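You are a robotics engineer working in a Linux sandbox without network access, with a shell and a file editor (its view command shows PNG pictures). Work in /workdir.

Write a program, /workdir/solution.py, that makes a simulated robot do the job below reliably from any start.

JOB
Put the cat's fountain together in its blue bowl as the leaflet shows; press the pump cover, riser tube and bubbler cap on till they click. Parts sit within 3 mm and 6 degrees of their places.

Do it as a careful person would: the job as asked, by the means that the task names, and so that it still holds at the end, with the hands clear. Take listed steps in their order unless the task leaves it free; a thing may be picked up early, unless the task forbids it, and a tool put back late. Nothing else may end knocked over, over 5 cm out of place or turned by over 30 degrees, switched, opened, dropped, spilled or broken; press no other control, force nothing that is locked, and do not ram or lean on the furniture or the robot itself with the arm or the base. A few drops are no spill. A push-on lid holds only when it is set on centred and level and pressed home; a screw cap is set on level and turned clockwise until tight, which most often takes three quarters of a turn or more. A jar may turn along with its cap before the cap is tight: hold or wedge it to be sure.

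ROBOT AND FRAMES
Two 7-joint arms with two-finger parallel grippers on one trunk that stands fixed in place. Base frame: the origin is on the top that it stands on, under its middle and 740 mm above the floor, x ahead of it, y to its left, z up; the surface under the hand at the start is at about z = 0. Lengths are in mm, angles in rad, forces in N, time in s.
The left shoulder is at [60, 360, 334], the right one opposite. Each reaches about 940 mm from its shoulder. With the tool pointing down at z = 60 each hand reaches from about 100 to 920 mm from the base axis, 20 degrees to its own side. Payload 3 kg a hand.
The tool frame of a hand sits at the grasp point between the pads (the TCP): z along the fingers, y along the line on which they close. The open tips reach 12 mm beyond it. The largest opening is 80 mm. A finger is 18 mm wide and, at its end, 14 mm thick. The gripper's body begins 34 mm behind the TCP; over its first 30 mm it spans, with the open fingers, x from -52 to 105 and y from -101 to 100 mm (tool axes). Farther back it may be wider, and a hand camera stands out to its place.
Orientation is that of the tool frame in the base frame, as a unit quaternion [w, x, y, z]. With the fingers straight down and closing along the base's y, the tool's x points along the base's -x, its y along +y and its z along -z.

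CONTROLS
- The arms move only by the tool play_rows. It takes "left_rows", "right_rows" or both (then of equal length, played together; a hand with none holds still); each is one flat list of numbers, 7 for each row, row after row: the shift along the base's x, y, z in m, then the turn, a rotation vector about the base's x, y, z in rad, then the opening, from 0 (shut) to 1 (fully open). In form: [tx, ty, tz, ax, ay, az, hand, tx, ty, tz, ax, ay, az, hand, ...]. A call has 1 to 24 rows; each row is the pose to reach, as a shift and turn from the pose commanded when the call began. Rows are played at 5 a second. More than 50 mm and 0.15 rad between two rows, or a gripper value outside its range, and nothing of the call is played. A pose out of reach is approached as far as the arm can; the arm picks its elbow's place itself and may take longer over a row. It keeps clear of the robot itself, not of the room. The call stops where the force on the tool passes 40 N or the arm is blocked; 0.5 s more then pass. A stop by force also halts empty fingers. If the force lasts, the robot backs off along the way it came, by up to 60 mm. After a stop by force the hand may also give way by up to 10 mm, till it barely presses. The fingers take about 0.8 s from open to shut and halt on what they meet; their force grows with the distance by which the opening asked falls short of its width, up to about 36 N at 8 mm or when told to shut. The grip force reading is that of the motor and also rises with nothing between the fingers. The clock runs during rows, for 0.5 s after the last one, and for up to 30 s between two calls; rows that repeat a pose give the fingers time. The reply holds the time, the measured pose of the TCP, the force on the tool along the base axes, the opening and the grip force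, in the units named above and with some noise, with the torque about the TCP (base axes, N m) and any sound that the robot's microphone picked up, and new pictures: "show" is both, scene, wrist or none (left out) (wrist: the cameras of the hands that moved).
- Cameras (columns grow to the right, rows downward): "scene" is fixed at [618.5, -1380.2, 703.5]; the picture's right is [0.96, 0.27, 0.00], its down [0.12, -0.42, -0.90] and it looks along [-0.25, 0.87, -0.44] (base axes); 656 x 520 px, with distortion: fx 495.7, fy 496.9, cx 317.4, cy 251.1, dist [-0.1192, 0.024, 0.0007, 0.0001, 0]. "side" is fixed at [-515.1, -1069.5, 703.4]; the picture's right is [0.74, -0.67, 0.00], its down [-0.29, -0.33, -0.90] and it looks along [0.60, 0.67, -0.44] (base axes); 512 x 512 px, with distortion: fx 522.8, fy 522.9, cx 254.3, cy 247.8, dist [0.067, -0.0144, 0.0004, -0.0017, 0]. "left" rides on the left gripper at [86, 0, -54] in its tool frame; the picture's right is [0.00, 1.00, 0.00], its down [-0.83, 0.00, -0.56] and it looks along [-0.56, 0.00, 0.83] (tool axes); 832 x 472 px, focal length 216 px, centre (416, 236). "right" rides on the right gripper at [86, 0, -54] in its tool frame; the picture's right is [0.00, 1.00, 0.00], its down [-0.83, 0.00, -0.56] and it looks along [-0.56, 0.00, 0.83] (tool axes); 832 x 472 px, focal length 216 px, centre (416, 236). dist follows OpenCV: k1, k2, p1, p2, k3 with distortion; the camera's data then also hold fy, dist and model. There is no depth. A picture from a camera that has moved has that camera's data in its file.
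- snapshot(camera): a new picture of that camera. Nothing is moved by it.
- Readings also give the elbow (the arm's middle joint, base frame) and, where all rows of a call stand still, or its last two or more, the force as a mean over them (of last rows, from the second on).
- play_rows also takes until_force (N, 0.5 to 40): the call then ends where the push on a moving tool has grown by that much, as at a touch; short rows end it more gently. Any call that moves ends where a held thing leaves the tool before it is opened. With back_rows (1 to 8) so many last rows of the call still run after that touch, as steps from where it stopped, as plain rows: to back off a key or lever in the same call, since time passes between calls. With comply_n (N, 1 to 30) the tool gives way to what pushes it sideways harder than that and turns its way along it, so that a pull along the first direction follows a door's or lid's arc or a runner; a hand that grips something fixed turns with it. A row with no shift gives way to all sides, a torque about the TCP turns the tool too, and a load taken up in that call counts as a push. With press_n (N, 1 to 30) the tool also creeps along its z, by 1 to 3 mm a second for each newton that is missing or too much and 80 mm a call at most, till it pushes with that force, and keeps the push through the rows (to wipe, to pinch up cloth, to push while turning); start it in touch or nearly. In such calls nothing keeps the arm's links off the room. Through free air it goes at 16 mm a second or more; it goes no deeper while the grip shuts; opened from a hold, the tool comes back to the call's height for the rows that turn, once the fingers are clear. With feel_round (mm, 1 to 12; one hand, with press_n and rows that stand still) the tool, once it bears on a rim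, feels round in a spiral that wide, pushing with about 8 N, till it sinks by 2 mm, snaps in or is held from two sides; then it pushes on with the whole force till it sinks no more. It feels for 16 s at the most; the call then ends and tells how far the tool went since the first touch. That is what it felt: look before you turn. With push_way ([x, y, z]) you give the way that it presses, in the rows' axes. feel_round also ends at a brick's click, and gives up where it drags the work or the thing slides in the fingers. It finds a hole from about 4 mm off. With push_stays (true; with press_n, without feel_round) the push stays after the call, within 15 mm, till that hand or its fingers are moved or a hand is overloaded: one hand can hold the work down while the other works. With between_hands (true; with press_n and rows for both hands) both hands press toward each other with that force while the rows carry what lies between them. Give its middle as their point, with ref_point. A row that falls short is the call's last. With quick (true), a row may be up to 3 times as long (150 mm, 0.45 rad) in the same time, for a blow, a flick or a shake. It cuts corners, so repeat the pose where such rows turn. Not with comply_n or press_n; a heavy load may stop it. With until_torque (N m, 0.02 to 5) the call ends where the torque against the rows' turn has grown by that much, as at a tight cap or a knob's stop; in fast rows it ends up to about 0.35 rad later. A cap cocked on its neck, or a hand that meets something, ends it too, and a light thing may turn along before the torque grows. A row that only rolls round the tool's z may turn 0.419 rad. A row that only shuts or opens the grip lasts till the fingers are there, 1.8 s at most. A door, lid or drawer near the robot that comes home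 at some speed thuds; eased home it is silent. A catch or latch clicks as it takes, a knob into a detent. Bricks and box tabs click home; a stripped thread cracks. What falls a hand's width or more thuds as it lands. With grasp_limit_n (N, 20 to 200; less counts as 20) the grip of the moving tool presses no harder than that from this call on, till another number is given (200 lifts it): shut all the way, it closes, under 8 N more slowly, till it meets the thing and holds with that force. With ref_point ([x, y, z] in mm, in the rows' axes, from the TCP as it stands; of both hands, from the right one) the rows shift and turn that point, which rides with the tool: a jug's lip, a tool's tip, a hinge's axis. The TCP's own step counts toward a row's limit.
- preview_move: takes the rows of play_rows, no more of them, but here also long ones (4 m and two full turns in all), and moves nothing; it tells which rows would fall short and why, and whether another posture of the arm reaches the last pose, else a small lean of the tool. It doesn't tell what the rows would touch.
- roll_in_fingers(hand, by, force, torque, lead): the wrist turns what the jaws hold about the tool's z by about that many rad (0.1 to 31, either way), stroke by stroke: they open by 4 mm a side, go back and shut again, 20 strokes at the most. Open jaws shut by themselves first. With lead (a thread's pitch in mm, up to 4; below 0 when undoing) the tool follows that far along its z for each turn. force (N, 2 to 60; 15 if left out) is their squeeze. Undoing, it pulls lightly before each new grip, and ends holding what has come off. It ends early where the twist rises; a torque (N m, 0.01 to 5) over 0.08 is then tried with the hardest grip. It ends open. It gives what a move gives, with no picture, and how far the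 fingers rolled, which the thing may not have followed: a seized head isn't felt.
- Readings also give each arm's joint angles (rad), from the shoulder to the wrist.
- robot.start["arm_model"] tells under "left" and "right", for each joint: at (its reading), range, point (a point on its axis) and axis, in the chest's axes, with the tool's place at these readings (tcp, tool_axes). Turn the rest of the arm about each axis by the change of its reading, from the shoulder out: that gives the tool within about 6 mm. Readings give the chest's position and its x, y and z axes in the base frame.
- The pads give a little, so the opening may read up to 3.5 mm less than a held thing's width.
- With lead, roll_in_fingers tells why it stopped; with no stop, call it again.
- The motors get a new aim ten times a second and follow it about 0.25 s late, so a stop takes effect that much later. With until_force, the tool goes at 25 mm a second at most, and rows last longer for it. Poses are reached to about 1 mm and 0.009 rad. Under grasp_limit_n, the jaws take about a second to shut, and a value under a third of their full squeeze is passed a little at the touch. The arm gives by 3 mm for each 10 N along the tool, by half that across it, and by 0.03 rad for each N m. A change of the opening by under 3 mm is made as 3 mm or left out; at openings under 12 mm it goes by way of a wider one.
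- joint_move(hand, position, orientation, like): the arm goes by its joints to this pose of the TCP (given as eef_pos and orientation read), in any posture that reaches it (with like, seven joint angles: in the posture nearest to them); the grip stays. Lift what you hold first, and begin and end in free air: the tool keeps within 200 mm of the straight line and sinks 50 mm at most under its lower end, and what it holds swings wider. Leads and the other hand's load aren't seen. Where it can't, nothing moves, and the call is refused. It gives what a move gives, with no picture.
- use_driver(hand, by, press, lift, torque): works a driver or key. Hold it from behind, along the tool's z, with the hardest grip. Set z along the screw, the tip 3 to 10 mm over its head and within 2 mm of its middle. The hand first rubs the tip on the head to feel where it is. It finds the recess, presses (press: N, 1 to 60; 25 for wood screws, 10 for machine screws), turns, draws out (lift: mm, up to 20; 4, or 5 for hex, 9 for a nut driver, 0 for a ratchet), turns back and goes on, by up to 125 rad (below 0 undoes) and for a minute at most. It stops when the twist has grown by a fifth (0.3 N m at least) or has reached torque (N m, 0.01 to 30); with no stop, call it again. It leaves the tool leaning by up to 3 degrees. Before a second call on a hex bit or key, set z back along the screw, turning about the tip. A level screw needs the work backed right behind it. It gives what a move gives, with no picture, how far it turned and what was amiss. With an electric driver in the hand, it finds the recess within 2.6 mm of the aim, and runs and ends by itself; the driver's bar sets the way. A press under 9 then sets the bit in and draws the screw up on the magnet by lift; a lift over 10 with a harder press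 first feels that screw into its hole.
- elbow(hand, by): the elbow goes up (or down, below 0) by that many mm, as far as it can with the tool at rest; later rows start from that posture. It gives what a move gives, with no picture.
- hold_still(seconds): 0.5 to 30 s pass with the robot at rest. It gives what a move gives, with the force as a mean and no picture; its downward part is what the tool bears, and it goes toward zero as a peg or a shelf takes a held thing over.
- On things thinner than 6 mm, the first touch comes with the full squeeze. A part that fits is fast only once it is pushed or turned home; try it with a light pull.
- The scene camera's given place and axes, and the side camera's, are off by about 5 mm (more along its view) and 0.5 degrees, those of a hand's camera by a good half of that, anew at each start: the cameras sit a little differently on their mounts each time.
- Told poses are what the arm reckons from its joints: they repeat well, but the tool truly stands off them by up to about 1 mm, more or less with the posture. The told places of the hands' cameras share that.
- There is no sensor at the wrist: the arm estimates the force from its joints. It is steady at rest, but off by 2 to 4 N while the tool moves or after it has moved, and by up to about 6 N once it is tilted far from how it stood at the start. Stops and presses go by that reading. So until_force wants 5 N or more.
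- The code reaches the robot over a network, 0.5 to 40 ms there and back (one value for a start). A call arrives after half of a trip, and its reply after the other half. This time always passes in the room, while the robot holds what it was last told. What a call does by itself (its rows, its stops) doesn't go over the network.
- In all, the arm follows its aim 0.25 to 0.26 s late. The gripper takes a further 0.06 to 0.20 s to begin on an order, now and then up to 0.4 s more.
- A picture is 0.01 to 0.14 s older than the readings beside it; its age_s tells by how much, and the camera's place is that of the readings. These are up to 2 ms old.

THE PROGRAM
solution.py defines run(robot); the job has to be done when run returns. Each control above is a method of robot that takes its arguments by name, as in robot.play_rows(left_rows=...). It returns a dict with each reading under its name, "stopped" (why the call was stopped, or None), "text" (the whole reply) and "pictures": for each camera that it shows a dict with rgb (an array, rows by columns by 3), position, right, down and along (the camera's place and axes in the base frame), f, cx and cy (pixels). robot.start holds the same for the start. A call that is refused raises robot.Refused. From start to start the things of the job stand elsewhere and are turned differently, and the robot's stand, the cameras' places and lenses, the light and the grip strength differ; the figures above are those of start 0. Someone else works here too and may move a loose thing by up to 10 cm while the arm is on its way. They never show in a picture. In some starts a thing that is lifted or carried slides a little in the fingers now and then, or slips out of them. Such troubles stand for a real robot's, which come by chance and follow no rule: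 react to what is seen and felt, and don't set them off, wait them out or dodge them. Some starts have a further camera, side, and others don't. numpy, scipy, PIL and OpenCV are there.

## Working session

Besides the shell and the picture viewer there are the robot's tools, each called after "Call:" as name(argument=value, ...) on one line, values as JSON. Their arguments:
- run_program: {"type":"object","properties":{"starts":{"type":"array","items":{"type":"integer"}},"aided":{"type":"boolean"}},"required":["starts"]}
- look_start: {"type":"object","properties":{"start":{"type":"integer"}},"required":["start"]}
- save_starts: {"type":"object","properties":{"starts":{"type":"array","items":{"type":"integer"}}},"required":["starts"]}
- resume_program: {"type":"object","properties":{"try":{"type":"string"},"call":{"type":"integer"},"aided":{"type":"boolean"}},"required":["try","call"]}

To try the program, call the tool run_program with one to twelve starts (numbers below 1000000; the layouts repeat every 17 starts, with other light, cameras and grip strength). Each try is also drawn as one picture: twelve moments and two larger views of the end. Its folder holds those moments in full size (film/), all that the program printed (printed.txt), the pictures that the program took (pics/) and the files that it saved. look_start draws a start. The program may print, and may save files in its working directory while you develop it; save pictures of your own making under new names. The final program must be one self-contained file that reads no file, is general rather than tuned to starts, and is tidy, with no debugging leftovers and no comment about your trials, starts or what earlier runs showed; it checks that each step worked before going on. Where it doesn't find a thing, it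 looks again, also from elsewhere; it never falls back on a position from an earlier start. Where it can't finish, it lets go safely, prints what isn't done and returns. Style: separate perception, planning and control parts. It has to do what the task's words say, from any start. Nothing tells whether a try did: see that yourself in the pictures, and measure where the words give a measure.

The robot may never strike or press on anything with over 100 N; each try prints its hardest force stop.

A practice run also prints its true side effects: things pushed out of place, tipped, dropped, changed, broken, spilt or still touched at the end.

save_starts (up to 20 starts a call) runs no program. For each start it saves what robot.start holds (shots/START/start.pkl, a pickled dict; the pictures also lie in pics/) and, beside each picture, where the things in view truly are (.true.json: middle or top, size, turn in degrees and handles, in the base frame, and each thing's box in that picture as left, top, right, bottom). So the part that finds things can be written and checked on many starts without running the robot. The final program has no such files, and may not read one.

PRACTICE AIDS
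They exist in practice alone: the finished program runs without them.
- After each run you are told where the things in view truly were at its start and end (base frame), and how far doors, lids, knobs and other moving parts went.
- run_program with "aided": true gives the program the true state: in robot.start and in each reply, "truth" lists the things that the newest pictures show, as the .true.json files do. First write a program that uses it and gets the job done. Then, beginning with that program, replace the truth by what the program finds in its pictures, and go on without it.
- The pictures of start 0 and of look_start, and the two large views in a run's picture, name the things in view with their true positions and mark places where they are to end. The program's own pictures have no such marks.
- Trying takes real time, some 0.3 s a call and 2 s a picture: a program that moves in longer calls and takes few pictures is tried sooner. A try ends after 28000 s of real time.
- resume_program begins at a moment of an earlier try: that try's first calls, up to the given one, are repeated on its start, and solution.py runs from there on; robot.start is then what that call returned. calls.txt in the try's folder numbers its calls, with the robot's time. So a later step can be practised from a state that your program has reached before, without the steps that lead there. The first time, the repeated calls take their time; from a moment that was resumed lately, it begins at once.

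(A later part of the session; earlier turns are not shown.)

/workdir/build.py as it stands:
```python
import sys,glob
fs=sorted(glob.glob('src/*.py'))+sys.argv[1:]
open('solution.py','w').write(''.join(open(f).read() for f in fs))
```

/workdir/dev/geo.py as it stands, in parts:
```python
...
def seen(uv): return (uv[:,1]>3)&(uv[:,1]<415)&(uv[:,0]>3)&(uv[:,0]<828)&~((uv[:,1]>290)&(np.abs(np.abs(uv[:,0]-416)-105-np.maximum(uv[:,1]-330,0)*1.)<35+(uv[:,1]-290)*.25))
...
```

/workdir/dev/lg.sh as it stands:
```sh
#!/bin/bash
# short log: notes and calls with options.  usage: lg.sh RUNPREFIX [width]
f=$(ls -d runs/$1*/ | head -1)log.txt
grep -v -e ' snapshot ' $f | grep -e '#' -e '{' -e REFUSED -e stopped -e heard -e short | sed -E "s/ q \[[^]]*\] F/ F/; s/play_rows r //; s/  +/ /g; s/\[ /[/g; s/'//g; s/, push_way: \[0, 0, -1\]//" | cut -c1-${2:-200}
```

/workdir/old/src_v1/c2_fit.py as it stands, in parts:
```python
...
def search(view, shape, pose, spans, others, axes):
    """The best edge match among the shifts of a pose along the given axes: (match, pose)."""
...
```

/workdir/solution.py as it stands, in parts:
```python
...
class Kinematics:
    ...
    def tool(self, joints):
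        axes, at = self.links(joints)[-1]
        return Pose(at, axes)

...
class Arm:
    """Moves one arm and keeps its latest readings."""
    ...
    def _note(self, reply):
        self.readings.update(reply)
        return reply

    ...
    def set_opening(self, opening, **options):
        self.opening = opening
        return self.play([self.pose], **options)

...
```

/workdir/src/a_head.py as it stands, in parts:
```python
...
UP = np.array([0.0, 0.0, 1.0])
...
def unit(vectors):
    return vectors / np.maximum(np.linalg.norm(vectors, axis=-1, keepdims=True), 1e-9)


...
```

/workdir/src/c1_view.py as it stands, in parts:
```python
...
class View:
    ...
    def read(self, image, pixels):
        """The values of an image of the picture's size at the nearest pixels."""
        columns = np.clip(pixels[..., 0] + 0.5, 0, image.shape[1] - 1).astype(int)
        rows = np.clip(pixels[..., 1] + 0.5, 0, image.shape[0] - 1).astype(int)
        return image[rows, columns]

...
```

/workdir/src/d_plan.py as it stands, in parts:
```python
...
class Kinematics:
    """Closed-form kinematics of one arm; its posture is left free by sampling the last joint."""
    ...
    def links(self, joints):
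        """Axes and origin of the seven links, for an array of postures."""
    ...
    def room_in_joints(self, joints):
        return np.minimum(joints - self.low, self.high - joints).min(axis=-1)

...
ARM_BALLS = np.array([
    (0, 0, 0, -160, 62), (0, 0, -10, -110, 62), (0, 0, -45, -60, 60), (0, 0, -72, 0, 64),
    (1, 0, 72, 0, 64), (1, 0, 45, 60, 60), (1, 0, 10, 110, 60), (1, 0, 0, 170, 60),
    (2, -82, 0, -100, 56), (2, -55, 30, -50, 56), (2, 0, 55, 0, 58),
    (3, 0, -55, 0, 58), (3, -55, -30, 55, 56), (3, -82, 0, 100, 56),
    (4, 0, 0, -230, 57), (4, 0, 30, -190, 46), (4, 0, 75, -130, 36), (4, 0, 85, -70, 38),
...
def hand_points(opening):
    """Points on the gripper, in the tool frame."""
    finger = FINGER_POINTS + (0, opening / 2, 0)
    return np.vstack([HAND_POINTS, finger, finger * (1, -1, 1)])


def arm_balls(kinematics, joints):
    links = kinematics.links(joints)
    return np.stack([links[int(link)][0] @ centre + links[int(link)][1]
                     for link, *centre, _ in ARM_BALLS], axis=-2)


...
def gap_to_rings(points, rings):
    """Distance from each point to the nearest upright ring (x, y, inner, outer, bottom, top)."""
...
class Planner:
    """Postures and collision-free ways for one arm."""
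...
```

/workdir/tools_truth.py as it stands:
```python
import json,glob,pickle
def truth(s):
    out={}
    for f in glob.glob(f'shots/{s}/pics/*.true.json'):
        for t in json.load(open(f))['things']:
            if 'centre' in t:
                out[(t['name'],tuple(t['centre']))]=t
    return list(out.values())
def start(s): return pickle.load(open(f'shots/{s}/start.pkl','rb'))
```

```bash
cd /workdir && dev/lg.sh 016_start0 220 | grep -v 'route [0-9]' | cut -c1-220 | head -60; ls runs/016_start0 | head -50 | tr '\n' ' '; cat dev/sv.py dev/d1.py
```

```text
 # !!!!! TROUBLE the bowl is not to be seen | last: bowl [293.9 -345.9 0. ] tilt0.0 s0.44; bowl [293.9 -350.8 0. ] tilt0.0 s0.44
 # !!!!! TROUBLE the bowl is not to be seen | last: bowl [296.4 -345.6 0. ] tilt0.0 s0.45; bowl [293.5 -350.7 0. ] tilt0.0 s0.43
 # !!!!! TROUBLE the bowl is not to be seen | last: bowl [295.6 -346.4 0. ] tilt0.0 s0.48; bowl [294. -350.9 0. ] tilt0.0 s0.43
 # calibrate [-0.27 -1.64 3.56 -0.03 -0.11 0.1 ] bowl [294.4 -346.4 0. ] tilt0.0 s0.68
 # inventory disc [393.3 -150.1 -0. ] tilt0.0 s0.83; holde [374.9 -560.8 -0. ] tilt0.0 s0.85; cup [234.8 -74.8 0. ] tilt0.0 s0.87; tube [167.2 -576.6 0. ] tilt0.0 s0.83; cap [190.8 -785.4 -0. ] tilt0.0 s0.82; sleev [224.
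 # fitting ===== motor [239.8 -209.7 -0. ] tilt0.0 s0.68 lean 0 h 90 -150 roll 0 put [294. -346. 6.] q [0.37 0.28 0.58 2.78 2.25 -0.2 -2.89] [-0.78 0.2 1. 2.73 2.63 -0.35 0.17]
 # confirm motor [239.6 -209.3 -0.1] tilt0.0 s0.88 T[240.0, -209.0] z0.0 t0
109 t 138.6 [240.2, -208.7, 22.2] F [0.3, 0.5, 2.7] w 47.9 0.0 {until_force: 10} 
110 t 139.7 [240.2, -208.7, 22.2] F [0.5, 0.8, 3.3] w 30.4 36.1 {grasp_limit_n: 40} 
 # watch_held in grip [0.94 0.3 -0.16] [-0.21 0.08] s0.77 
 # find_seat [294.3 -346.2 6.4] | bowl [294.3 -346.2 0.4] tilt0.0 s0.73
116 t 151.7 [295.4, -345.0, 42.5] F [-0.7, 1.9, 1.2] w 30.4 36.2 {until_force: 10} 
 # watch_held in grip [0.92 0.29 -0.11] [-0.28 -0.03] s0.63 
 # find_seat [294.2 -346.3 6.1] | bowl [294.2 -346.3 0.1] tilt0.0 s0.65
119 t 154.8 [294.6, -345.6, 28.4] F [2.6, -0.2, 9.8] w 30.4 35.9 {until_force: 15} 
 # find_seat [294. -346.3 6. ] | bowl [294. -346.3 -0. ] tilt0.0 s0.67
 # check_seated motor [294.2 -345.8 6.3] tilt0.3 s0.64; motor [294.2 -345.8 6.3] tilt0.3 s0.64 T[295.0, -346.0] z6.0 t0
 # fitting ===== impel [136.6 -472.6 4. ] tilt0.0 s0.78 lean 15 h 128 -60 roll 0 put [294. -346. 12.] q [-1.43 0.33 0.63 2.83 2.65 -0.35 0.6 ] [-1.78 -0.14 2.29 2.8 2.56 -0.29 -1.02]
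 # confirm impel [137.4 -471.5 4. ] tilt0.0 s0.81 T[137.0, -472.0] z4.0 t0
127 t 163.8 [137.9, -471.5, 36.0] F [-0.3, 0.3, 1.4] w 35.4 0.1 {until_force: 10} 
128 t 164.9 [138.0, -471.4, 36.1] F [0.3, 0.7, 1.4] w 17.5 35.6 {grasp_limit_n: 40} 
131 joint_move REFUSED it found no way there; nothing moved [-1.89 -0.08 2.12 2.83 2.46 -0.31 -1.03]
132 joint_move REFUSED it found no way there; nothing moved [-1.78 -0.14 2.29 2.8 2.56 -0.29 -1.02]
133 joint_move REFUSED it found no way there; nothing moved [-1.78 -0.14 2.29 2.8 2.56 -0.29 -1.02]
134 joint_move REFUSED it found no way there; nothing moved [-1.78 -0.14 2.29 2.8 2.56 -0.29 -1.02]
135 joint_move REFUSED it found no way there; nothing moved [-1.78 -0.14 2.29 2.8 2.56 -0.29 -1.02]
136 joint_move REFUSED it found no way there; nothing moved [-1.78 -0.14 2.29 2.8 2.56 -0.29 -1.02]
137 joint_move REFUSED it found no way there; nothing moved [-1.78 -0.14 2.29 2.8 2.56 -0.29 -1.02]
138 joint_move REFUSED it found no way there; nothing moved [-1.78 -0.14 2.29 2.8 2.56 -0.29 -1.02]
139 joint_move REFUSED it found no way there; nothing moved [-1.78 -0.14 2.29 2.8 2.56 -0.29 -1.02]
140 joint_move REFUSED it found no way there; nothing moved [-1.78 -0.14 2.29 2.8 2.56 -0.29 -1.02]
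 # !!!!! TROUBLE the arm finds no way | last: bowl [294. -346.3 -0. ] tilt0.0 s0.67; impel [137.4 -471.5 4. ] tilt0.0 s0.81
141 t 169.3 [243.0, -470.2, 109.8] F [-0.4, 1.1, -0.9] w 17.5 36.1 {until_force: 15} 
 # watch_held in grip [1.62 -0.32 -0.9 ] [0.11 0.1 ] s0.82 
144 t 175.6 [271.4, -470.2, 40.5] F [0.7, -0.3, 2.6] w 17.5 35.6 {until_force: 10} 
145 t 177.1 [271.2, -470.4, 32.2] F [1.0, 0.8, 3.5] w 17.5 36.0 {until_force: 6} 
 # inventory impel [271.9 -468.9 -0. ] tilt0.0 s1.00; disc [393.3 -150.1 -0. ] tilt0.0 s0.83; holde [374.9 -560.8 -0. ] tilt0.0 s0.85; cup [234.8 -74.8 0. ] tilt0.0 s0.87; tube [167.2 -576.6 0. ] tilt0.0 s0.83; cap [190.
 # fitting ===== impel [271.9 -468.9 -0. ] tilt0.0 s1.00 lean 0 h -103 -135 roll 0 put [294. -346. 12.] q [-0.85 0.28 0.59 2.74 2.39 -0.23 -0.88] [-0.9 0.19 1.11 2.73 2.65 -0.37 -0.12]
 # !!!!! TROUBLE it is not where it was seen | last: cartr [107.8 -635.9 -0. ] tilt0.0 s0.76; impel [265.6 -477.2 0. ] tilt0.0 s0.39
168 t 218.4 [271.9, -468.9, 110.4] F [1.2, 1.0, -0.5] w 34.9 0.0 {until_force: 15} 
 # inventory disc [393.3 -150.1 -0. ] tilt0.0 s0.83; holde [374.9 -560.8 -0. ] tilt0.0 s0.85; cup [234.8 -74.8 0. ] tilt0.0 s0.87; tube [167.2 -576.6 0. ] tilt0.0 s0.83; cap [190.8 -785.4 -0. ] tilt0.0 s0.82; sleev [224.
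 # fitting ===== impel [138.6 -475.7 4. ] tilt0.0 s0.45 lean 15 h 133 -60 roll 0 put [294. -346. 12.] q [-1.38 0.33 0.61 2.82 2.63 -0.35 0.56] [-1.78 -0.14 2.29 2.8 2.56 -0.29 -1.02]
 # !!!!! TROUBLE it is not where it was seen | last: impel [136.6 -472.6 4. ] tilt0.0 s0.30; impel [144.7 -478.5 4. ] tilt0.0 s0.29
188 t 247.8 [139.1, -475.1, 109.9] F [-0.1, -0.9, 0.4] w 34.9 0.1 {until_force: 15} 
 # inventory disc [393.3 -150.1 -0. ] tilt0.0 s0.83; holde [374.9 -560.8 -0. ] tilt0.0 s0.85; cup [234.8 -74.8 0. ] tilt0.0 s0.87; tube [167.2 -576.6 0. ] tilt0.0 s0.83; cap [190.8 -785.4 -0. ] tilt0.0 s0.82; sleev [224.
 # fitting ===== impel [137. -475.2 4. ] tilt0.0 s0.44 lean 10 h 158 -60 roll 0 put [294. -346. 12.] q [-0.9 0.22 0.24 2.89 2.7 -0.23 0.17] [0.51 0.07 -0.09 2.79 2.57 -0.31 -1.13]
 # !!!!! TROUBLE it is not where it was seen | last: impel [135.7 -469.7 4. ] tilt0.0 s0.24; impel [129.9 -481.8 4. ] tilt0.0 s0.25
209 t 278.1 [137.6, -475.3, 100.1] F [-1.0, 1.0, 0.3] w 35.0 0.0 {until_force: 15} ["right hand out of reach, approached as far as the arm can: row 4 (row 4: the arm would meet the robots body; short by 10.0 mm and 0.0 r
 # inventory disc [393.3 -150.1 -0. ] tilt0.0 s0.83; holde [374.9 -560.8 -0. ] tilt0.0 s0.85; cup [234.8 -74.8 0. ] tilt0.0 s0.87; tube [167.2 -576.6 0. ] tilt0.0 s0.83; cap [190.8 -785.4 -0. ] tilt0.0 s0.82; sleev [224.
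 # fitting ===== impel [137.7 -474.8 4. ] tilt0.0 s0.47 lean 15 h 125 -60 roll 0 put [294. -346. 12.] q [-1.48 0.34 0.66 2.82 2.65 -0.35 0.64] [-1.78 -0.14 2.29 2.8 2.56 -0.29 -1.02]
 # !!!!! TROUBLE it is not where it was seen | last: impel [136.6 -471. 4. ] tilt0.0 s0.33; impel [142.4 -479.5 4. ] tilt0.0 s0.33
229 t 307.7 [137.8, -475.0, 109.7] F [3.7, 0.7, 0.4] w 34.7 0.0 {until_force: 15} 
 # inventory disc [393.3 -150.1 -0. ] tilt0.0 s0.83; holde [374.9 -560.8 -0. ] tilt0.0 s0.85; cup [234.8 -74.8 0. ] tilt0.0 s0.87; tube [167.2 -576.6 0. ] tilt0.0 s0.83; cap [190.8 -785.4 -0. ] tilt0.0 s0.82; sleev [224.
 # fitting ===== impel [138.1 -475.3 4. ] tilt0.0 s0.47 lean 10 h 120 -60 roll 0 put [294. -346. 12.] q [-1.46 0.25 0.63 2.88 2.69 -0.26 0.67] [0.51 0.07 -0.09 2.79 2.57 -0.31 -1.13]
 # !!!!! TROUBLE it is not where it was seen | last: impel [136. -470.6 4. ] tilt0.0 s0.31; impel [134.6 -471.4 4. ] tilt0.0 s0.25
250 t 336.2 [137.4, -475.1, 95.4] F [1.5, -1.9, -0.1] w 34.9 0.1 {until_force: 15} ["right hand out of reach, approached as far as the arm can: row 4 (row 4: the arm would meet the robots body; short by 15.0 mm and 0.0 r
 # inventory disc [393.3 -150.1 -0. ] tilt0.0 s0.83; holde [374.9 -560.8 -0. ] tilt0.0 s0.85; cup [234.8 -74.8 0. ] tilt0.0 s0.87; tube [167.2 -576.6 0. ] tilt0.0 s0.83; cap [190.8 -785.4 -0. ] tilt0.0 s0.82; sleev [224.
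 # fitting ===== impel [135.9 -475.6 4. ] tilt0.0 s0.41 lean 15 h 127 -60 roll 0 put [294. -346. 12.] q [-1.45 0.33 0.63 2.83 2.65 -0.35 0.6 ] [-1.78 -0.14 2.29 2.8 2.56 -0.29 -1.02]
 # !!!!! TROUBLE it is not where it was seen | last: impel [136. -471.5 4. ] tilt0.0 s0.37; impel [137.4 -471.9 4. ] tilt0.0 s0.27
 # !!!!! TROUBLE | last: impel [136. -471.5 4. ] tilt0.0 s0.37; impel [137.4 -471.9 4. ] tilt0.0 s0.27
calls.txt film film.png log.txt pics printed.txt s004_look_from_motor.pkl s004_look_from_motor.png s006_look_from_motor.pkl s006_look_from_motor.png s008_look_from_motor.pkl s008_look_from_motor.png s010_look_from_motor.pkl s010_look_from_motor.png s012_look_from_motor.pkl s012_look_from_motor.png s014_look_from_motor.pkl s014_look_from_motor.png s016_look_from_motor.pkl s016_look_from_motor.png s018_look_from_motor.pkl s018_look_from_motor.png s020_look_from_motor.pkl s020_look_from_motor.png s022_look_from_motor.pkl s022_look_from_motor.png s024_look_from_motor.pkl s024_look_from_motor.png s027_look_from_motor.pkl s027_look_from_motor.png s029_look_from_motor.pkl s029_look_from_motor.png s031_look_from_motor.pkl s031_look_from_motor.png s033_look_from_motor.pkl s033_look_from_motor.png s035_look_from_motor.pkl s035_look_from_motor.png s037_look_from_motor.pkl s037_look_from_motor.png s039_look_from_motor.pkl s039_look_from_motor.png s041_look_from_motor.pkl s041_look_from_motor.png s043_look_from_motor.pkl s043_look_from_motor.png s045_look_from_motor.pkl s045_look_from_motor.png s047_look_from_motor.pkl s047_look_from_motor.png exec(open('dev/core.py').read())
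PN={p.name:p for p in STEPS};PN['c1']=PN['c2']=CARTRIDGE
def load(d,pat='survey'):
    m,b,T=pickle.load(open(d+'/state.pkl','rb'));V=[view(f,mountp(m)) for f in sorted(glob.glob(f'{d}/s*{pat}.png'))]
    at={n:np.r_[t['centre'][:2],t['foot_top_z'][0]] for n,t in T.items()}
    return V,at
DS=sorted(glob.glob('runs/015_start*'))
exec(open('dev/sv.py').read())
for d in (sys.argv[1:] or DS):
    V,at=load(d);t=time.time();S=Survey(V,np.array([60,-360,0]))
    tr=lambda k:[a for n,a in at.items() if n==k.name or (k is BOWL and 'bowl' in n) or (k is CARTRIDGE and n in('c1','c2'))]
    F=S.find([BOWL]+[STAND if p is IMPELLER else p for p in STEPS],[])
    print(d[-3:],round(time.time()-t,1),len(F),'leaflet',round(S.leaflet_x),'err',max(min(apart(f.pose.at,a) for a in tr(f.kind)) for f in F).round(1),'min sup',min((round(f.support,2),f.kind.name) for f in F))
```

```bash
cd /workdir && grep -n -E '^(12[4-9]|13[0-2]|14[1-3]) |# route' runs/016_start0/log.txt | sed -n '/^[0-9]*:124/,/^[0-9]*:143/p' | cut -c1-170; sed -n 125,135p runs/016_start0/calls.txt | cut -c1-250; cat > dev/jm.py <<'EOF'
exec(open('dev/core.py').read())
import ast
from tools_truth import *
st=start(0);K=Kinematics(st['arm_model']['right'],st['chest position']);P=Planner(K)
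D=[]
for f in sorted(glob.glob('runs/0*/log.txt')):
    q=None
    for l in open(f):
        if 'REFUSED' in l and 'joint_move' in l and q is not None:
            m=re.search(r'\[([-0-9. ]+)\]\s*$',l)
            if m: D.append((f,q,np.array(m.group(1).split(),float),False))
        m=re.match(r'\d+ (\w+) r t .*? q (\[[^]]*\])',l)
        if m:
            n=np.array(ast.literal_eval(m.group(2)))
            if m.group(1)=='joint_move' and q is not None: D.append((f,q,n,True))
            q=n
if __name__=='__main__':
  print(len(D),sum(not d[3] for d in D));seen=set()
  for f,a,b,ok in D:
    k=(tuple(a),tuple(b))
    if not ok and k not in seen:
        seen.add(k);again=any(o and np.abs(a-a2).max()<.02 and np.abs(b-b2).max()<.04 for _,a2,b2,o in D);n=sum(not o and tuple(a2)==k[0] and tuple(b2)==k[1] for _,a2,b2,o in D)
        print(f[5:17],a,b,n,'laterOK' if again else '')
EOF
python3 dev/jm.py
```

```text
193:124 joint_move r t 160.7 [251.2, -361.5, 115.4] q [-0.96, 0.1, 1.15, 2.78, 2.81, -0.47, 0.22] F [-0.2, 0.0, 2.0] w 35.4 0.0   
194:125 joint_move r t 162.3 [136.1, -472.3, 57.1] q [-1.42, 0.33, 0.61, 2.83, 2.66, -0.34, 0.58] F [3.9, 1.4, 1.0] w 35.4 0.0   
195:126 snapshot s126_fetch_impeller
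197:127 play_rows r t 163.8 [137.9, -471.5, 36.0] q [-1.27, 0.39, 0.5, 2.82, 2.57, -0.28, 0.71] F [-0.3, 0.3, 1.4] w 35.4 0.1 {'until_force': 10}  
198:128 play_rows r t 164.9 [138.0, -471.4, 36.1] q [-1.25, 0.39, 0.49, 2.82, 2.57, -0.28, 0.72] F [0.3, 0.7, 1.4] w 17.5 35.6 {'grasp_limit_n': 40}  
199:129 play_rows r t 166.1 [137.6, -472.1, 57.1] q [-1.41, 0.33, 0.62, 2.83, 2.66, -0.34, 0.59] F [-0.2, 0.5, 0.0] w 17.5 35.8   
200:   # route 2 True
201:130 joint_move r t 168.2 [242.8, -469.7, 98.0] q [-1.61, 0.12, 1.31, 2.82, 2.6, -0.32, -0.27] F [0.3, -0.4, -0.7] w 17.5 35.5   
202:131 joint_move REFUSED it found no way there; nothing moved [-1.89 -0.08  2.12  2.83  2.46 -0.31 -1.03]
203:   # route 1 True
204:132 joint_move REFUSED it found no way there; nothing moved [-1.78 -0.14  2.29  2.8   2.56 -0.29 -1.02]
205:   # route 1 True
207:   # route 1 True
209:   # route 1 True
211:   # route 1 False
213:   # route 1 False
215:   # route 1 False
217:   # route 1 False
219:   # route 1 False
222:141 play_rows r t 169.3 [243.0, -470.2, 109.8] q [-1.95, 0.09, 1.61, 2.8, 2.73, -0.35, -0.44] F [-0.4, 1.1, -0.9] w 17.5 36.1 {'until_force': 15}  
223:   # route 1 True
224:142 joint_move r t 173.3 [272.5, -469.2, 81.3] q [-1.68, 0.46, 1.1, 2.64, 2.73, -0.4, 1.61] F [1.3, 0.0, 1.7] w 17.5 36.4   
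225:143 snapshot s143_set_down_impeller
125 162.3 s joint_move
126 162.4 s snapshot
127 163.8 s play_rows
128 164.9 s play_rows
129 166.1 s play_rows
130 168.2 s joint_move
131 169.3 s play_rows
132 173.3 s joint_move
133 173.3 s snapshot
134 175.6 s play_rows
135 177.1 s play_rows
489 15
012_start6/l [-0.66  0.26  0.17  2.48  1.03  0.14 -0.14] [-0.83  0.23  0.62  2.53  1.9  -0.18 -0.05] 1 
012_start6/l [-0.66  0.26  0.17  2.48  1.03  0.14 -0.14] [-0.75  0.11  0.79  2.66  2.01 -0.42  0.23] 1 
014_start6/l [ 1.49  0.38 -0.73  2.63  0.84  0.33 -0.36] [ 1.8   0.1  -1.    2.64  1.54 -0.08 -0.6 ] 1 
014_start6/l [ 1.24  0.11 -0.42  2.57  2.66 -0.44 -0.16] [ 1.71 -0.17 -1.55  2.66  2.79 -0.51 -0.23] 1 
014_start6/l [ 0.59  0.06 -1.01  2.7   1.71 -0.07 -0.44] [ 1.4  -0.22 -1.21  2.74  2.73 -0.52 -0.45] 1 
016_start0/l [-1.61  0.12  1.31  2.82  2.6  -0.32 -0.27] [-1.89 -0.08  2.12  2.83  2.46 -0.31 -1.03] 1 
016_start0/l [-1.61  0.12  1.31  2.82  2.6  -0.32 -0.27] [-1.78 -0.14  2.29  2.8   2.56 -0.29 -1.02] 9 
```

```bash
cd /workdir && cat > dev/jm2.py <<'EOF'
exec(open('dev/jm.py').read().split("if __name__")[0])
L=ARM_BALLS[:,0];R=ARM_BALLS[:,4]
def feats(a,b):
    q=np.linspace(a,b,15);B=arm_balls(K,q)
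    def g(i,j): return (np.linalg.norm(B[:,i][:,:,None]-B[:,j][:,None],axis=-1)-R[i][:,None]-R[j]).min()
    ax,at=K.links(q)[-1];H=hand_points(40)@ax.transpose(0,2,1)+at[:,None]
    def h(j): return (np.linalg.norm(H[:,:,None]-B[:,j][:,None],axis=-1)-R[j]).min()
    far=(L==4)&(ARM_BALLS[:,3]>-140)
    return [g(far,L==0),g(far,L==1),g(L>=5,L==0),g(L>=5,L==1),h(L<=1),h(L==4),g(L==6,L==4),gap_to_rings(H,P.foot).min(),K.room_in_joints(q).min()*100,at[:,2].min()-min(at[0,2],at[-1,2]),np.abs(q[:,1]).min()*100]
U={(tuple(a),tuple(b),ok):(a,b,ok) for f,a,b,ok in D}.values()
F=np.array([feats(a,b) for a,b,ok in U]);ok=np.array([u[2] for u in U])
print('f4-0 f4-1 w-0 w-1 hand-root hand-4 6-4 foot room sink |q2|');np.set_printoptions(precision=0)
for p in (0,1,3,10,50): print(p,np.percentile(F[ok],p,axis=0))
print(F[~ok])
EOF
python3 dev/jm2.py; grep -h REFUSED runs/*/log.txt | cut -d' ' -f2-12 | cut -d[ -f1 | sort | uniq -c
```

```text
f4-0 f4-1 w-0 w-1 hand-root hand-4 6-4 foot room sink |q2|
0 [10. 49. 44.  8. 33. 38. -3. -3. -2. -9.  0.]
1 [76. 77. 50. 25. 38. 38. -3.  2.  0. -4.  0.]
3 [101.  91.  60.  52.  53.  38.  -3.  18.   6.  -3.   0.]
10 [154. 133.  83.  81.  76.  38.  12.  43.   8.  -2.   0.]
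50 [242. 183. 196. 188. 153.  50.  12. 160.  30.   0.   2.]
[[305. 251. 224. 204. 224.  54.  12. 188.  40.   0.  23.]
 [270. 201. 176. 144. 167.  54.  12. 138.  16.   0.  11.]
 [196. 235. 157. 237. 212.  39.  12. 188.  40.   0.  10.]
 [157. 210.  65. 156.  79.  50.  12.  85.   7.   0.   1.]
 [136. 201.  35. 139.  44.  42.  12.  42.   6.  -2.   0.]
 [204. 112.  70.  22.  55.  38.  12.  19.  21.   0.   1.]
 [204. 114.  74.  23.  59.  38.  12.  21.  22.   0.   1.]]
      2 joint_move REFUSED it found no way there; nothing moved
     15 joint_move REFUSED it found no way there; nothing moved 
```

```bash
cd /workdir && cat > dev/x3.py <<'EOF'

np.set_printoptions(precision=2,suppress=True,linewidth=170)
def run(robot):
    import time
    rd=dict(robot.start)
    if 'arm_model' not in rd: print(rd.keys())
    a=Arm(robot,'right',rd);K=a.kinematics;q0=a.joints;q1=np.array([-1.78,-0.14,2.29,2.8,2.56,-0.29,-1.02])
    def go(q,like=True,name=''):
        p=K.tool(q);t=np.roll(Rotation.from_matrix(p.axes).as_quat(),1);t0=time.time()
        try:
            r=a._note(robot.joint_move(hand='right',position=p.at.tolist(),orientation=t.tolist(),**(dict(like=q.tolist()) if like else {})))
            print(name,'ok',q,a.joints,p.at,round(time.time()-t0,1));return True
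        except robot.Refused as e: print(name,'refused',q,p.at,round(time.time()-t0,1));return False
    print(q0)
    for s in (1,.9,.8,.7,.6,.5,.4,.3):
        if go(q0+s*(q1-q0),name=str(s)):
            go(q1,name='rest');go(q0,name='back')
    a.set_opening(40)
    go(q1,name='empty')
EOF
python3 build.py dev/x3.py; sed -i 's/^def run(robot):\n    Job//' solution.py
```

```text
(no output)
```

Call:
resume_program(try="016_start0", call=130)

```text
start 0: the program ran to its end; ended at 176 s after 14 calls; force stops 0; side effects: none; picture: runs/017_start0/film.png
truly, at the start (base frame, mm): fountain bowl middle [295.0, -346.0, 30.0], turned -91.0 degrees; pump motor middle [240.0, -209.0, 11.0], turned -78.0 degrees; impeller middle [137.0, -472.0, 18.0], turned -126.0 degrees; foam sleeve middle [225.0, -563.0, 13.0], turned -90.0 degrees; filter holder middle [375.0, -560.0, 11.0], turned -65.0 degrees; charcoal cartridge middle [109.0, -635.0, 8.0], turned -129.0 degrees; charcoal cartridge middle [209.0, -671.0, 8.0], turned -80.0 degrees; drinking disc middle [393.0, -149.0, 11.0], turned -91.0 degrees; spout cup middle [235.0, -74.0, 14.0], turned -115.0 degrees; pump cover middle [119.0, -163.0, 15.0], turned -65.0 degrees; riser tube middle [167.0, -575.0, 35.0], turned -64.0 degrees; bubbler cap middle [191.0, -785.0, 8.0], turned -108.0 degrees; fountain leaflet middle [605.0, -379.0, 133.0], turned -90.0 degrees; white clothespin middle [235.0, 15.0, 8.0], turned 14.0 degrees; yellow t-shirt middle [416.0, 261.0, 2.0], its own corners (two of the hem, then the upper outer ends) [[166.0, 398.0, 2.0], [207.0, 67.0, 2.0], [561.0, 24.0, 3.0], [499.0, 525.0, 3.0]], the middle of its top edge [617.0, 285.0, 2.0], 100% lying open
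truly, at the end (base frame, mm): fountain bowl middle [295.0, -346.0, 30.0], turned -91.0 degrees; pump motor middle [294.0, -346.0, 17.0], turned 43.0 degrees; impeller middle [264.0, -346.0, 20.0], turned 131.0 degrees; foam sleeve middle [225.0, -563.0, 13.0], turned -90.0 degrees; filter holder middle [375.0, -560.0, 11.0], turned -65.0 degrees; charcoal cartridge middle [109.0, -635.0, 8.0], turned -129.0 degrees; charcoal cartridge middle [209.0, -671.0, 8.0], turned -80.0 degrees; drinking disc middle [393.0, -149.0, 11.0], turned -91.0 degrees; pump cover middle [119.0, -163.0, 15.0], turned -65.0 degrees; riser tube middle [167.0, -575.0, 35.0], turned -64.0 degrees; bubbler cap middle [191.0, -785.0, 8.0], turned -108.0 degrees; impeller stand middle [137.0, -472.0, 6.0], turned -126.0 degrees; yellow t-shirt middle [416.0, 261.0, 2.0], its own corners (two of the hem, then the upper outer ends) [[166.0, 398.0, 2.0], [207.0, 67.0, 2.0], [561.0, 24.0, 3.0], [499.0, 525.0, 3.0]], the middle of its top edge [617.0, 285.0, 2.0], 100% lying open; fountain leaflet middle [605.0, -379.0, 133.0], turned -90.0 degrees; white clothespin middle [235.0, 15.0, 8.0], turned 14.0 degrees; folded blue t-shirt middle [448.0, 672.0, 31.0], turned -89.0 degrees
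[-1.61  0.12  1.31  2.82  2.6  -0.32 -0.27]
1 refused [-1.78 -0.14  2.29  2.8   2.56 -0.29 -1.02] [ 296.01 -345.77  101.31] 0.2
0.9 refused [-1.76 -0.11  2.19  2.8   2.56 -0.29 -0.95] [ 298.69 -360.34  105.59] 0.2
0.8 refused [-1.75 -0.09  2.09  2.8   2.57 -0.3  -0.87] [ 299.44 -374.86  108.84] 0.2
0.7 refused [-1.73 -0.06  2.    2.81  2.57 -0.3  -0.8 ] [ 298.3  -389.18  111.04] 0.2
0.6 ok [-1.71 -0.04  1.9   2.81  2.58 -0.3  -0.72] [-1.69 -0.05  1.87  2.81  2.6  -0.3  -0.75] [ 295.34 -403.11  112.14] 2.0
rest ok [-1.78 -0.14  2.29  2.8   2.56 -0.29 -1.02] [-1.74 -0.15  2.23  2.79  2.6  -0.29 -1.07] [ 296.01 -345.77  101.31] 1.7
back refused [-1.61  0.12  1.31  2.82  2.6  -0.32 -0.27] [ 243.02 -469.86   98.11] 0.2
0.5 ok [-1.69 -0.01  1.8   2.81  2.58 -0.31 -0.65] [-1.72 -0.02  1.81  2.81  2.61 -0.3  -0.69] [ 290.6  -416.5   112.17] 1.8
rest ok [-1.78 -0.14  2.29  2.8   2.56 -0.29 -1.02] [-1.75 -0.15  2.25  2.79  2.61 -0.29 -1.07] [ 296.01 -345.77  101.31] 1.7
back refused [-1.61  0.12  1.31  2.82  2.6  -0.32 -0.27] [ 243.02 -469.86   98.11] 0.6
0.4 refused [-1.68  0.01  1.7   2.81  2.58 -0.31 -0.57] [ 284.16 -429.17  111.15] 0.2
0.3 refused [-1.66  0.04  1.6   2.81  2.59 -0.31 -0.5 ] [ 276.1  -440.98  109.14] 0.2
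empty ok [-1.78 -0.14  2.29  2.8   2.56 -0.29 -1.02] [-1.75 -0.15  2.25  2.79  2.61 -0.29 -1.07] [ 296.01 -345.77  101.31] 0.5
```

```bash
cd /workdir && cat > dev/jm2.py <<'EOF'
exec(open('dev/core.py').read())
import ast
from tools_truth import *
st=start(0);K=Kinematics(st['arm_model']['right'],st['chest position']);P=Planner(K)
D=[]
for f in sorted(glob.glob('runs/0*/log.txt')):
    q=None
    for l in open(f):
        if 'REFUSED' in l and 'joint_move' in l and q is not None:
            m=re.search(r'\[([-0-9. ]+)\]\s*$',l)
            if m: D.append((q,np.array(m.group(1).split(),float),False,load,0))
        m=re.match(r'\d+ (\w+) r t (\S+) .*? q (\[[^]]*\]).* w (\S+) (\S+)',l)
        if m:
            n=np.array(ast.literal_eval(m.group(3)));t=float(m.group(2))
            if m.group(1)=='joint_move' and q is not None: D.append((q,n,True,load,t-t0))
            q=n;load=float(m.group(5))>10;t0=t
q0=np.array([-1.61,0.12,1.31,2.82,2.6,-0.32,-0.27]);q1=np.array([-1.78,-0.14,2.29,2.8,2.56,-0.29,-1.02]);I=lambda s:q0+s*(q1-q0)
D+=[(I(a),I(b),ok,True,0) for a,b,ok in ((0,.7,False),(0,.6,True),(1,.5,True),(1,.4,False),(1,.3,False))]
def feats(a,b):
    q=np.linspace(a,b,21);ax,at=K.links(q)[-1];d=unit(at[-1]-at[0]);e=at-at[0];dev=np.linalg.norm(e-np.outer(e@d,d),axis=1).max()
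    up=ax@(ax[0].T@UP);tl=np.degrees(np.arccos(up[:,2].clip(-1,1)))
    return [np.linalg.norm(at[-1]-at[0]),dev,tl.max(),tl[-1],tl.max()-tl[-1],at[:,2].min()-min(at[0,2],at[-1,2]),at[:,2].max()-max(at[0,2],at[-1,2]),at[0,2],at[-1,2],np.abs(a-b)[:6].max()*100]
U=list({(tuple(d[0]),tuple(d[1]),d[2]):d for d in D if d[3]}.values())
np.set_printoptions(precision=1);print('len dev maxtilt endtilt excess sink bulge z0 z1 dq')
for d in sorted(U,key=lambda d:-feats(d[0],d[1])[4])[:32]: print('ok ' if d[2] else 'REF',np.array(feats(d[0],d[1])),round(d[4],1))
print(len(U),sum(not d[2] for d in U))
EOF
python3 dev/jm2.py
```

```text
len dev maxtilt endtilt excess sink bulge z0 z1 dq
REF [177.5  27.    3.8   0.4   3.4   0.    0.  108.5 142.5  98. ] 0
ok  [ 82.3   7.8   1.9   0.4   1.5   0.    0.  143.7 183.7  45. ] 1.5
ok  [322.3  51.1   1.7   0.4   1.3   0.    0.   46.6 128.9  73. ] 2.1
ok  [124.2   6.3   1.9   0.7   1.2   0.    0.  179.5 143.4  42. ] 1.3
ok  [121.3   4.3   1.5   0.5   1.   -0.2   0.  110.7 100.3  50. ] 4.1
ok  [ 56.8   0.7   0.6   0.2   0.4   0.    0.  128.9  88.1  35. ] 1.2
ok  [ 65.4   4.1   0.8   0.4   0.4   0.    0.   45.6 110.7  95. ] 2.5
ok  [112.1   6.7   0.7   0.3   0.4   0.    0.   47.3 101.9  73. ] 2.0
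ok  [172.8   9.8   0.7   0.4   0.3   0.    0.   50.5 179.5  39. ] 1.5
ok  [53.1  4.1  0.6  0.3  0.3  0.   0.  38.4 74.5 20. ] 2.1
ok  [117.2   6.1   0.3   0.2   0.1   0.    0.   95.5  81.3  28. ] 1.3
ok  [148.7  10.1  23.5  23.5   0.    0.    0.   92.1 165.1  50. ] 1.6
ok  [107.7   3.7  23.5  23.5   0.    0.    0.  165.1  89.8  46. ] 1.5
ok  [358.4  45.2  27.8  27.8   0.    0.    0.   59.4 241.1  62. ] 2.1
ok  [293.4  29.8  27.9  27.9   0.    0.    0.  241.1  95.8  41. ] 2.0
ok  [145.   10.7  14.6  14.6   0.    0.    0.   52.2 107.1  31. ] 1.5
ok  [177.9  12.9  15.2  15.2   0.    0.    0.  107.1 191.9  65. ] 1.9
ok  [174.1  20.9  29.4  29.4   0.    0.    0.  191.9  84.   49. ] 1.6
ok  [493.9  99.7  36.8  36.8   0.    0.    0.   47.7 319.5  73. ] 2.8
ok  [ 99.6   5.    0.5   0.5   0.    0.    0.  101.9  86.6  30. ] 1.2
ok  [187.1  16.4   1.1   1.1   0.    0.    0.   59.2 129.1  43. ] 1.6
ok  [147.2  10.7   1.    1.    0.    0.    0.  129.1  97.   47. ] 1.6
ok  [87.5  4.9  0.9  0.9  0.   0.   0.  52.3 67.2 58. ] 1.8
ok  [108.5   5.8   1.1   1.1   0.    0.    0.   67.2  95.5  62. ] 1.7
ok  [109.2   9.5  21.1  21.1   0.    0.    0.   93.  108.5  85. ] 2.0
REF [102.7   9.6   9.1   9.1   0.    0.    0.8 108.5 111.3  87. ] 0
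ok  [111.6   9.8   4.8   4.8   0.    0.    0.  108.5 139.7  67. ] 1.9
ok  [127.4   8.7   4.9   4.9   0.    0.    0.  139.7 144.6  51. ] 1.5
ok  [111.5  15.2  21.3  21.3   0.   -0.8   0.  144.6 109.9  51. ] 1.5
ok  [ 90.8   4.    9.7   9.7   0.    0.    0.   45.9 111.6  28. ] 4.3
ok  [205.7  18.    6.5   6.5   0.    0.    0.  111.6 119.8  52. ] 1.6
ok  [226.8  19.7   5.7   5.7   0.    0.    0.  119.8 135.1  46. ] 2.2
56 10
```

```bash
cd /workdir && cat > dev/x3.py <<'EOF'

np.set_printoptions(precision=2,suppress=True,linewidth=170)
def run(robot):
    import time
    rd=dict(robot.start)
    a=Arm(robot,'right',rd);K=a.kinematics;q0=a.joints;q1=np.array([-1.78,-0.14,2.29,2.8,2.56,-0.29,-1.02])
    def go(q,like=True,name=''):
        p=K.tool(q);t=np.roll(Rotation.from_matrix(p.axes).as_quat(),1);t0=rd['time']
        try:
            r=a._note(robot.joint_move(hand='right',position=p.at.tolist(),orientation=t.tolist(),**(dict(like=q.tolist()) if like else {})))
            print(name,'ok',q,a.joints,p.at,round(rd['time']-t0,1));return True
        except robot.Refused as e: print(name,'refused',q,p.at);return False
    def back():
        q=a.joints
        for s in np.linspace(0,1,5)[1:]:
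            p=K.tool(q+s*(q0-q));a._note(robot.joint_move(hand='right',position=p.at.tolist(),orientation=np.roll(Rotation.from_matrix(p.axes).as_quat(),1).tolist(),like=(q+s*(q0-q)).tolist()))
    if go(q1,False,'nolike'): back()
    if go(q1-[0,0,0,.25,0,0,0],name='higher'): back()
    if go(q1+[0,0,0,0,0,0,.75],name='noq7'): back()
    if go(q0+[1,0,-1,0,0,0,0],name='null+'): back()
    if go(q0+[-.9,0,.9,0,0,0,0],name='null-'): back()
    if go(q0+[0,0,1,0,0,0,0],name='q3'): back()
    if go(q0+[1,0,0,0,0,0,0],name='q1'): back()
    if go(q0+[0,-.25,0,0,0,0,0],name='q2'): back()
    a.set_opening(40)
    go(q1,name='empty');go(q0,name='empty back')
EOF
python3 build.py dev/x3.py
```

```text
(no output)
```

Call:
resume_program(try="016_start0", call=130)

```text
start 0: the program ran to its end; ended at 215 s after 35 calls; force stops 0; side effects: none; picture: runs/018_start0/film.png
truly, at the start (base frame, mm): fountain bowl middle [295.0, -346.0, 30.0], turned -91.0 degrees; pump motor middle [240.0, -209.0, 11.0], turned -78.0 degrees; impeller middle [137.0, -472.0, 18.0], turned -126.0 degrees; foam sleeve middle [225.0, -563.0, 13.0], turned -90.0 degrees; filter holder middle [375.0, -560.0, 11.0], turned -65.0 degrees; charcoal cartridge middle [109.0, -635.0, 8.0], turned -129.0 degrees; charcoal cartridge middle [209.0, -671.0, 8.0], turned -80.0 degrees; drinking disc middle [393.0, -149.0, 11.0], turned -91.0 degrees; spout cup middle [235.0, -74.0, 14.0], turned -115.0 degrees; pump cover middle [119.0, -163.0, 15.0], turned -65.0 degrees; riser tube middle [167.0, -575.0, 35.0], turned -64.0 degrees; bubbler cap middle [191.0, -785.0, 8.0], turned -108.0 degrees; fountain leaflet middle [605.0, -379.0, 133.0], turned -90.0 degrees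; white clothespin middle [235.0, 15.0, 8.0], turned 14.0 degrees; yellow t-shirt middle [416.0, 261.0, 2.0], its own corners (two of the hem, then the upper outer ends) [[166.0, 398.0, 2.0], [207.0, 67.0, 2.0], [561.0, 24.0, 3.0], [499.0, 525.0, 3.0]], the middle of its top edge [617.0, 285.0, 2.0], 100% lying open
truly, at the end (base frame, mm): fountain bowl middle [295.0, -346.0, 30.0], turned -91.0 degrees; pump motor middle [295.0, -346.0, 17.0], turned 43.0 degrees; impeller middle [202.0, -480.0, 14.0], turned -102.0 degrees; foam sleeve middle [225.0, -563.0, 13.0], turned -90.0 degrees; filter holder middle [375.0, -560.0, 11.0], turned -65.0 degrees; charcoal cartridge middle [109.0, -635.0, 8.0], turned -129.0 degrees; charcoal cartridge middle [209.0, -671.0, 8.0], turned -80.0 degrees; drinking disc middle [393.0, -149.0, 11.0], turned -91.0 degrees; spout cup middle [235.0, -74.0, 14.0], turned -115.0 degrees; pump cover middle [119.0, -163.0, 15.0], turned -65.0 degrees; riser tube middle [167.0, -575.0, 35.0], turned -64.0 degrees; bubbler cap middle [191.0, -785.0, 8.0], turned -108.0 degrees; impeller stand middle [137.0, -472.0, 6.0], turned -126.0 degrees; yellow t-shirt middle [416.0, 261.0, 2.0], its own corners (two of the hem, then the upper outer ends) [[166.0, 398.0, 2.0], [207.0, 67.0, 2.0], [561.0, 24.0, 3.0], [499.0, 525.0, 3.0]], the middle of its top edge [617.0, 285.0, 2.0], 100% lying open; fountain leaflet middle [605.0, -379.0, 133.0], turned -90.0 degrees; white clothespin middle [235.0, 15.0, 8.0], turned 14.0 degrees
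nolike ok [-1.78 -0.14  2.29  2.8   2.56 -0.29 -1.02] [ 0.48  0.07  0.12  2.87  2.21 -0.34 -0.59] [ 296.01 -345.77  101.31] 4.1
higher refused [-1.78 -0.14  2.29  2.55  2.56 -0.29 -1.02] [ 409.36 -276.57  143.15]
noq7 refused [-1.78 -0.14  2.29  2.8   2.56 -0.29 -0.27] [ 296.01 -345.77  101.31]
null+ ok [-0.61  0.12  0.31  2.82  2.6  -0.32 -0.27] [-0.61  0.12  0.32  2.82  2.6  -0.33 -0.27] [ 219.87 -480.81   86.9 ] 2.4
null- ok [-2.51  0.12  2.21  2.82  2.6  -0.32 -0.27] [-2.46  0.13  2.17  2.82  2.56 -0.33 -0.23] [ 262.26 -481.35  120.54] 2.1
q3 ok [-1.61  0.12  2.31  2.82  2.6  -0.32 -0.27] [-1.48  0.15  2.21  2.84  2.49 -0.34 -0.14] [ 273.9  -255.48  122.99] 2.2
q1 ok [-0.61  0.12  1.31  2.82  2.6  -0.32 -0.27] [-0.62  0.12  1.33  2.82  2.57 -0.33 -0.24] [ 251.33 -265.36   98.11] 2.3
q2 ok [-1.61 -0.14  1.31  2.82  2.6  -0.32 -0.27] [-1.57 -0.12  1.29  2.83  2.56 -0.33 -0.22] [ 241.02 -524.95  130.97] 1.1
empty ok [-1.78 -0.14  2.29  2.8   2.56 -0.29 -1.02] [-1.77 -0.14  2.29  2.8   2.56 -0.29 -1.02] [ 296.01 -345.77  101.31] 2.3
empty back ok [-1.61  0.12  1.31  2.82  2.6  -0.32 -0.27] [-1.66  0.12  1.36  2.83  2.58 -0.32 -0.25] [ 243.02 -469.86   98.11] 2.2
```

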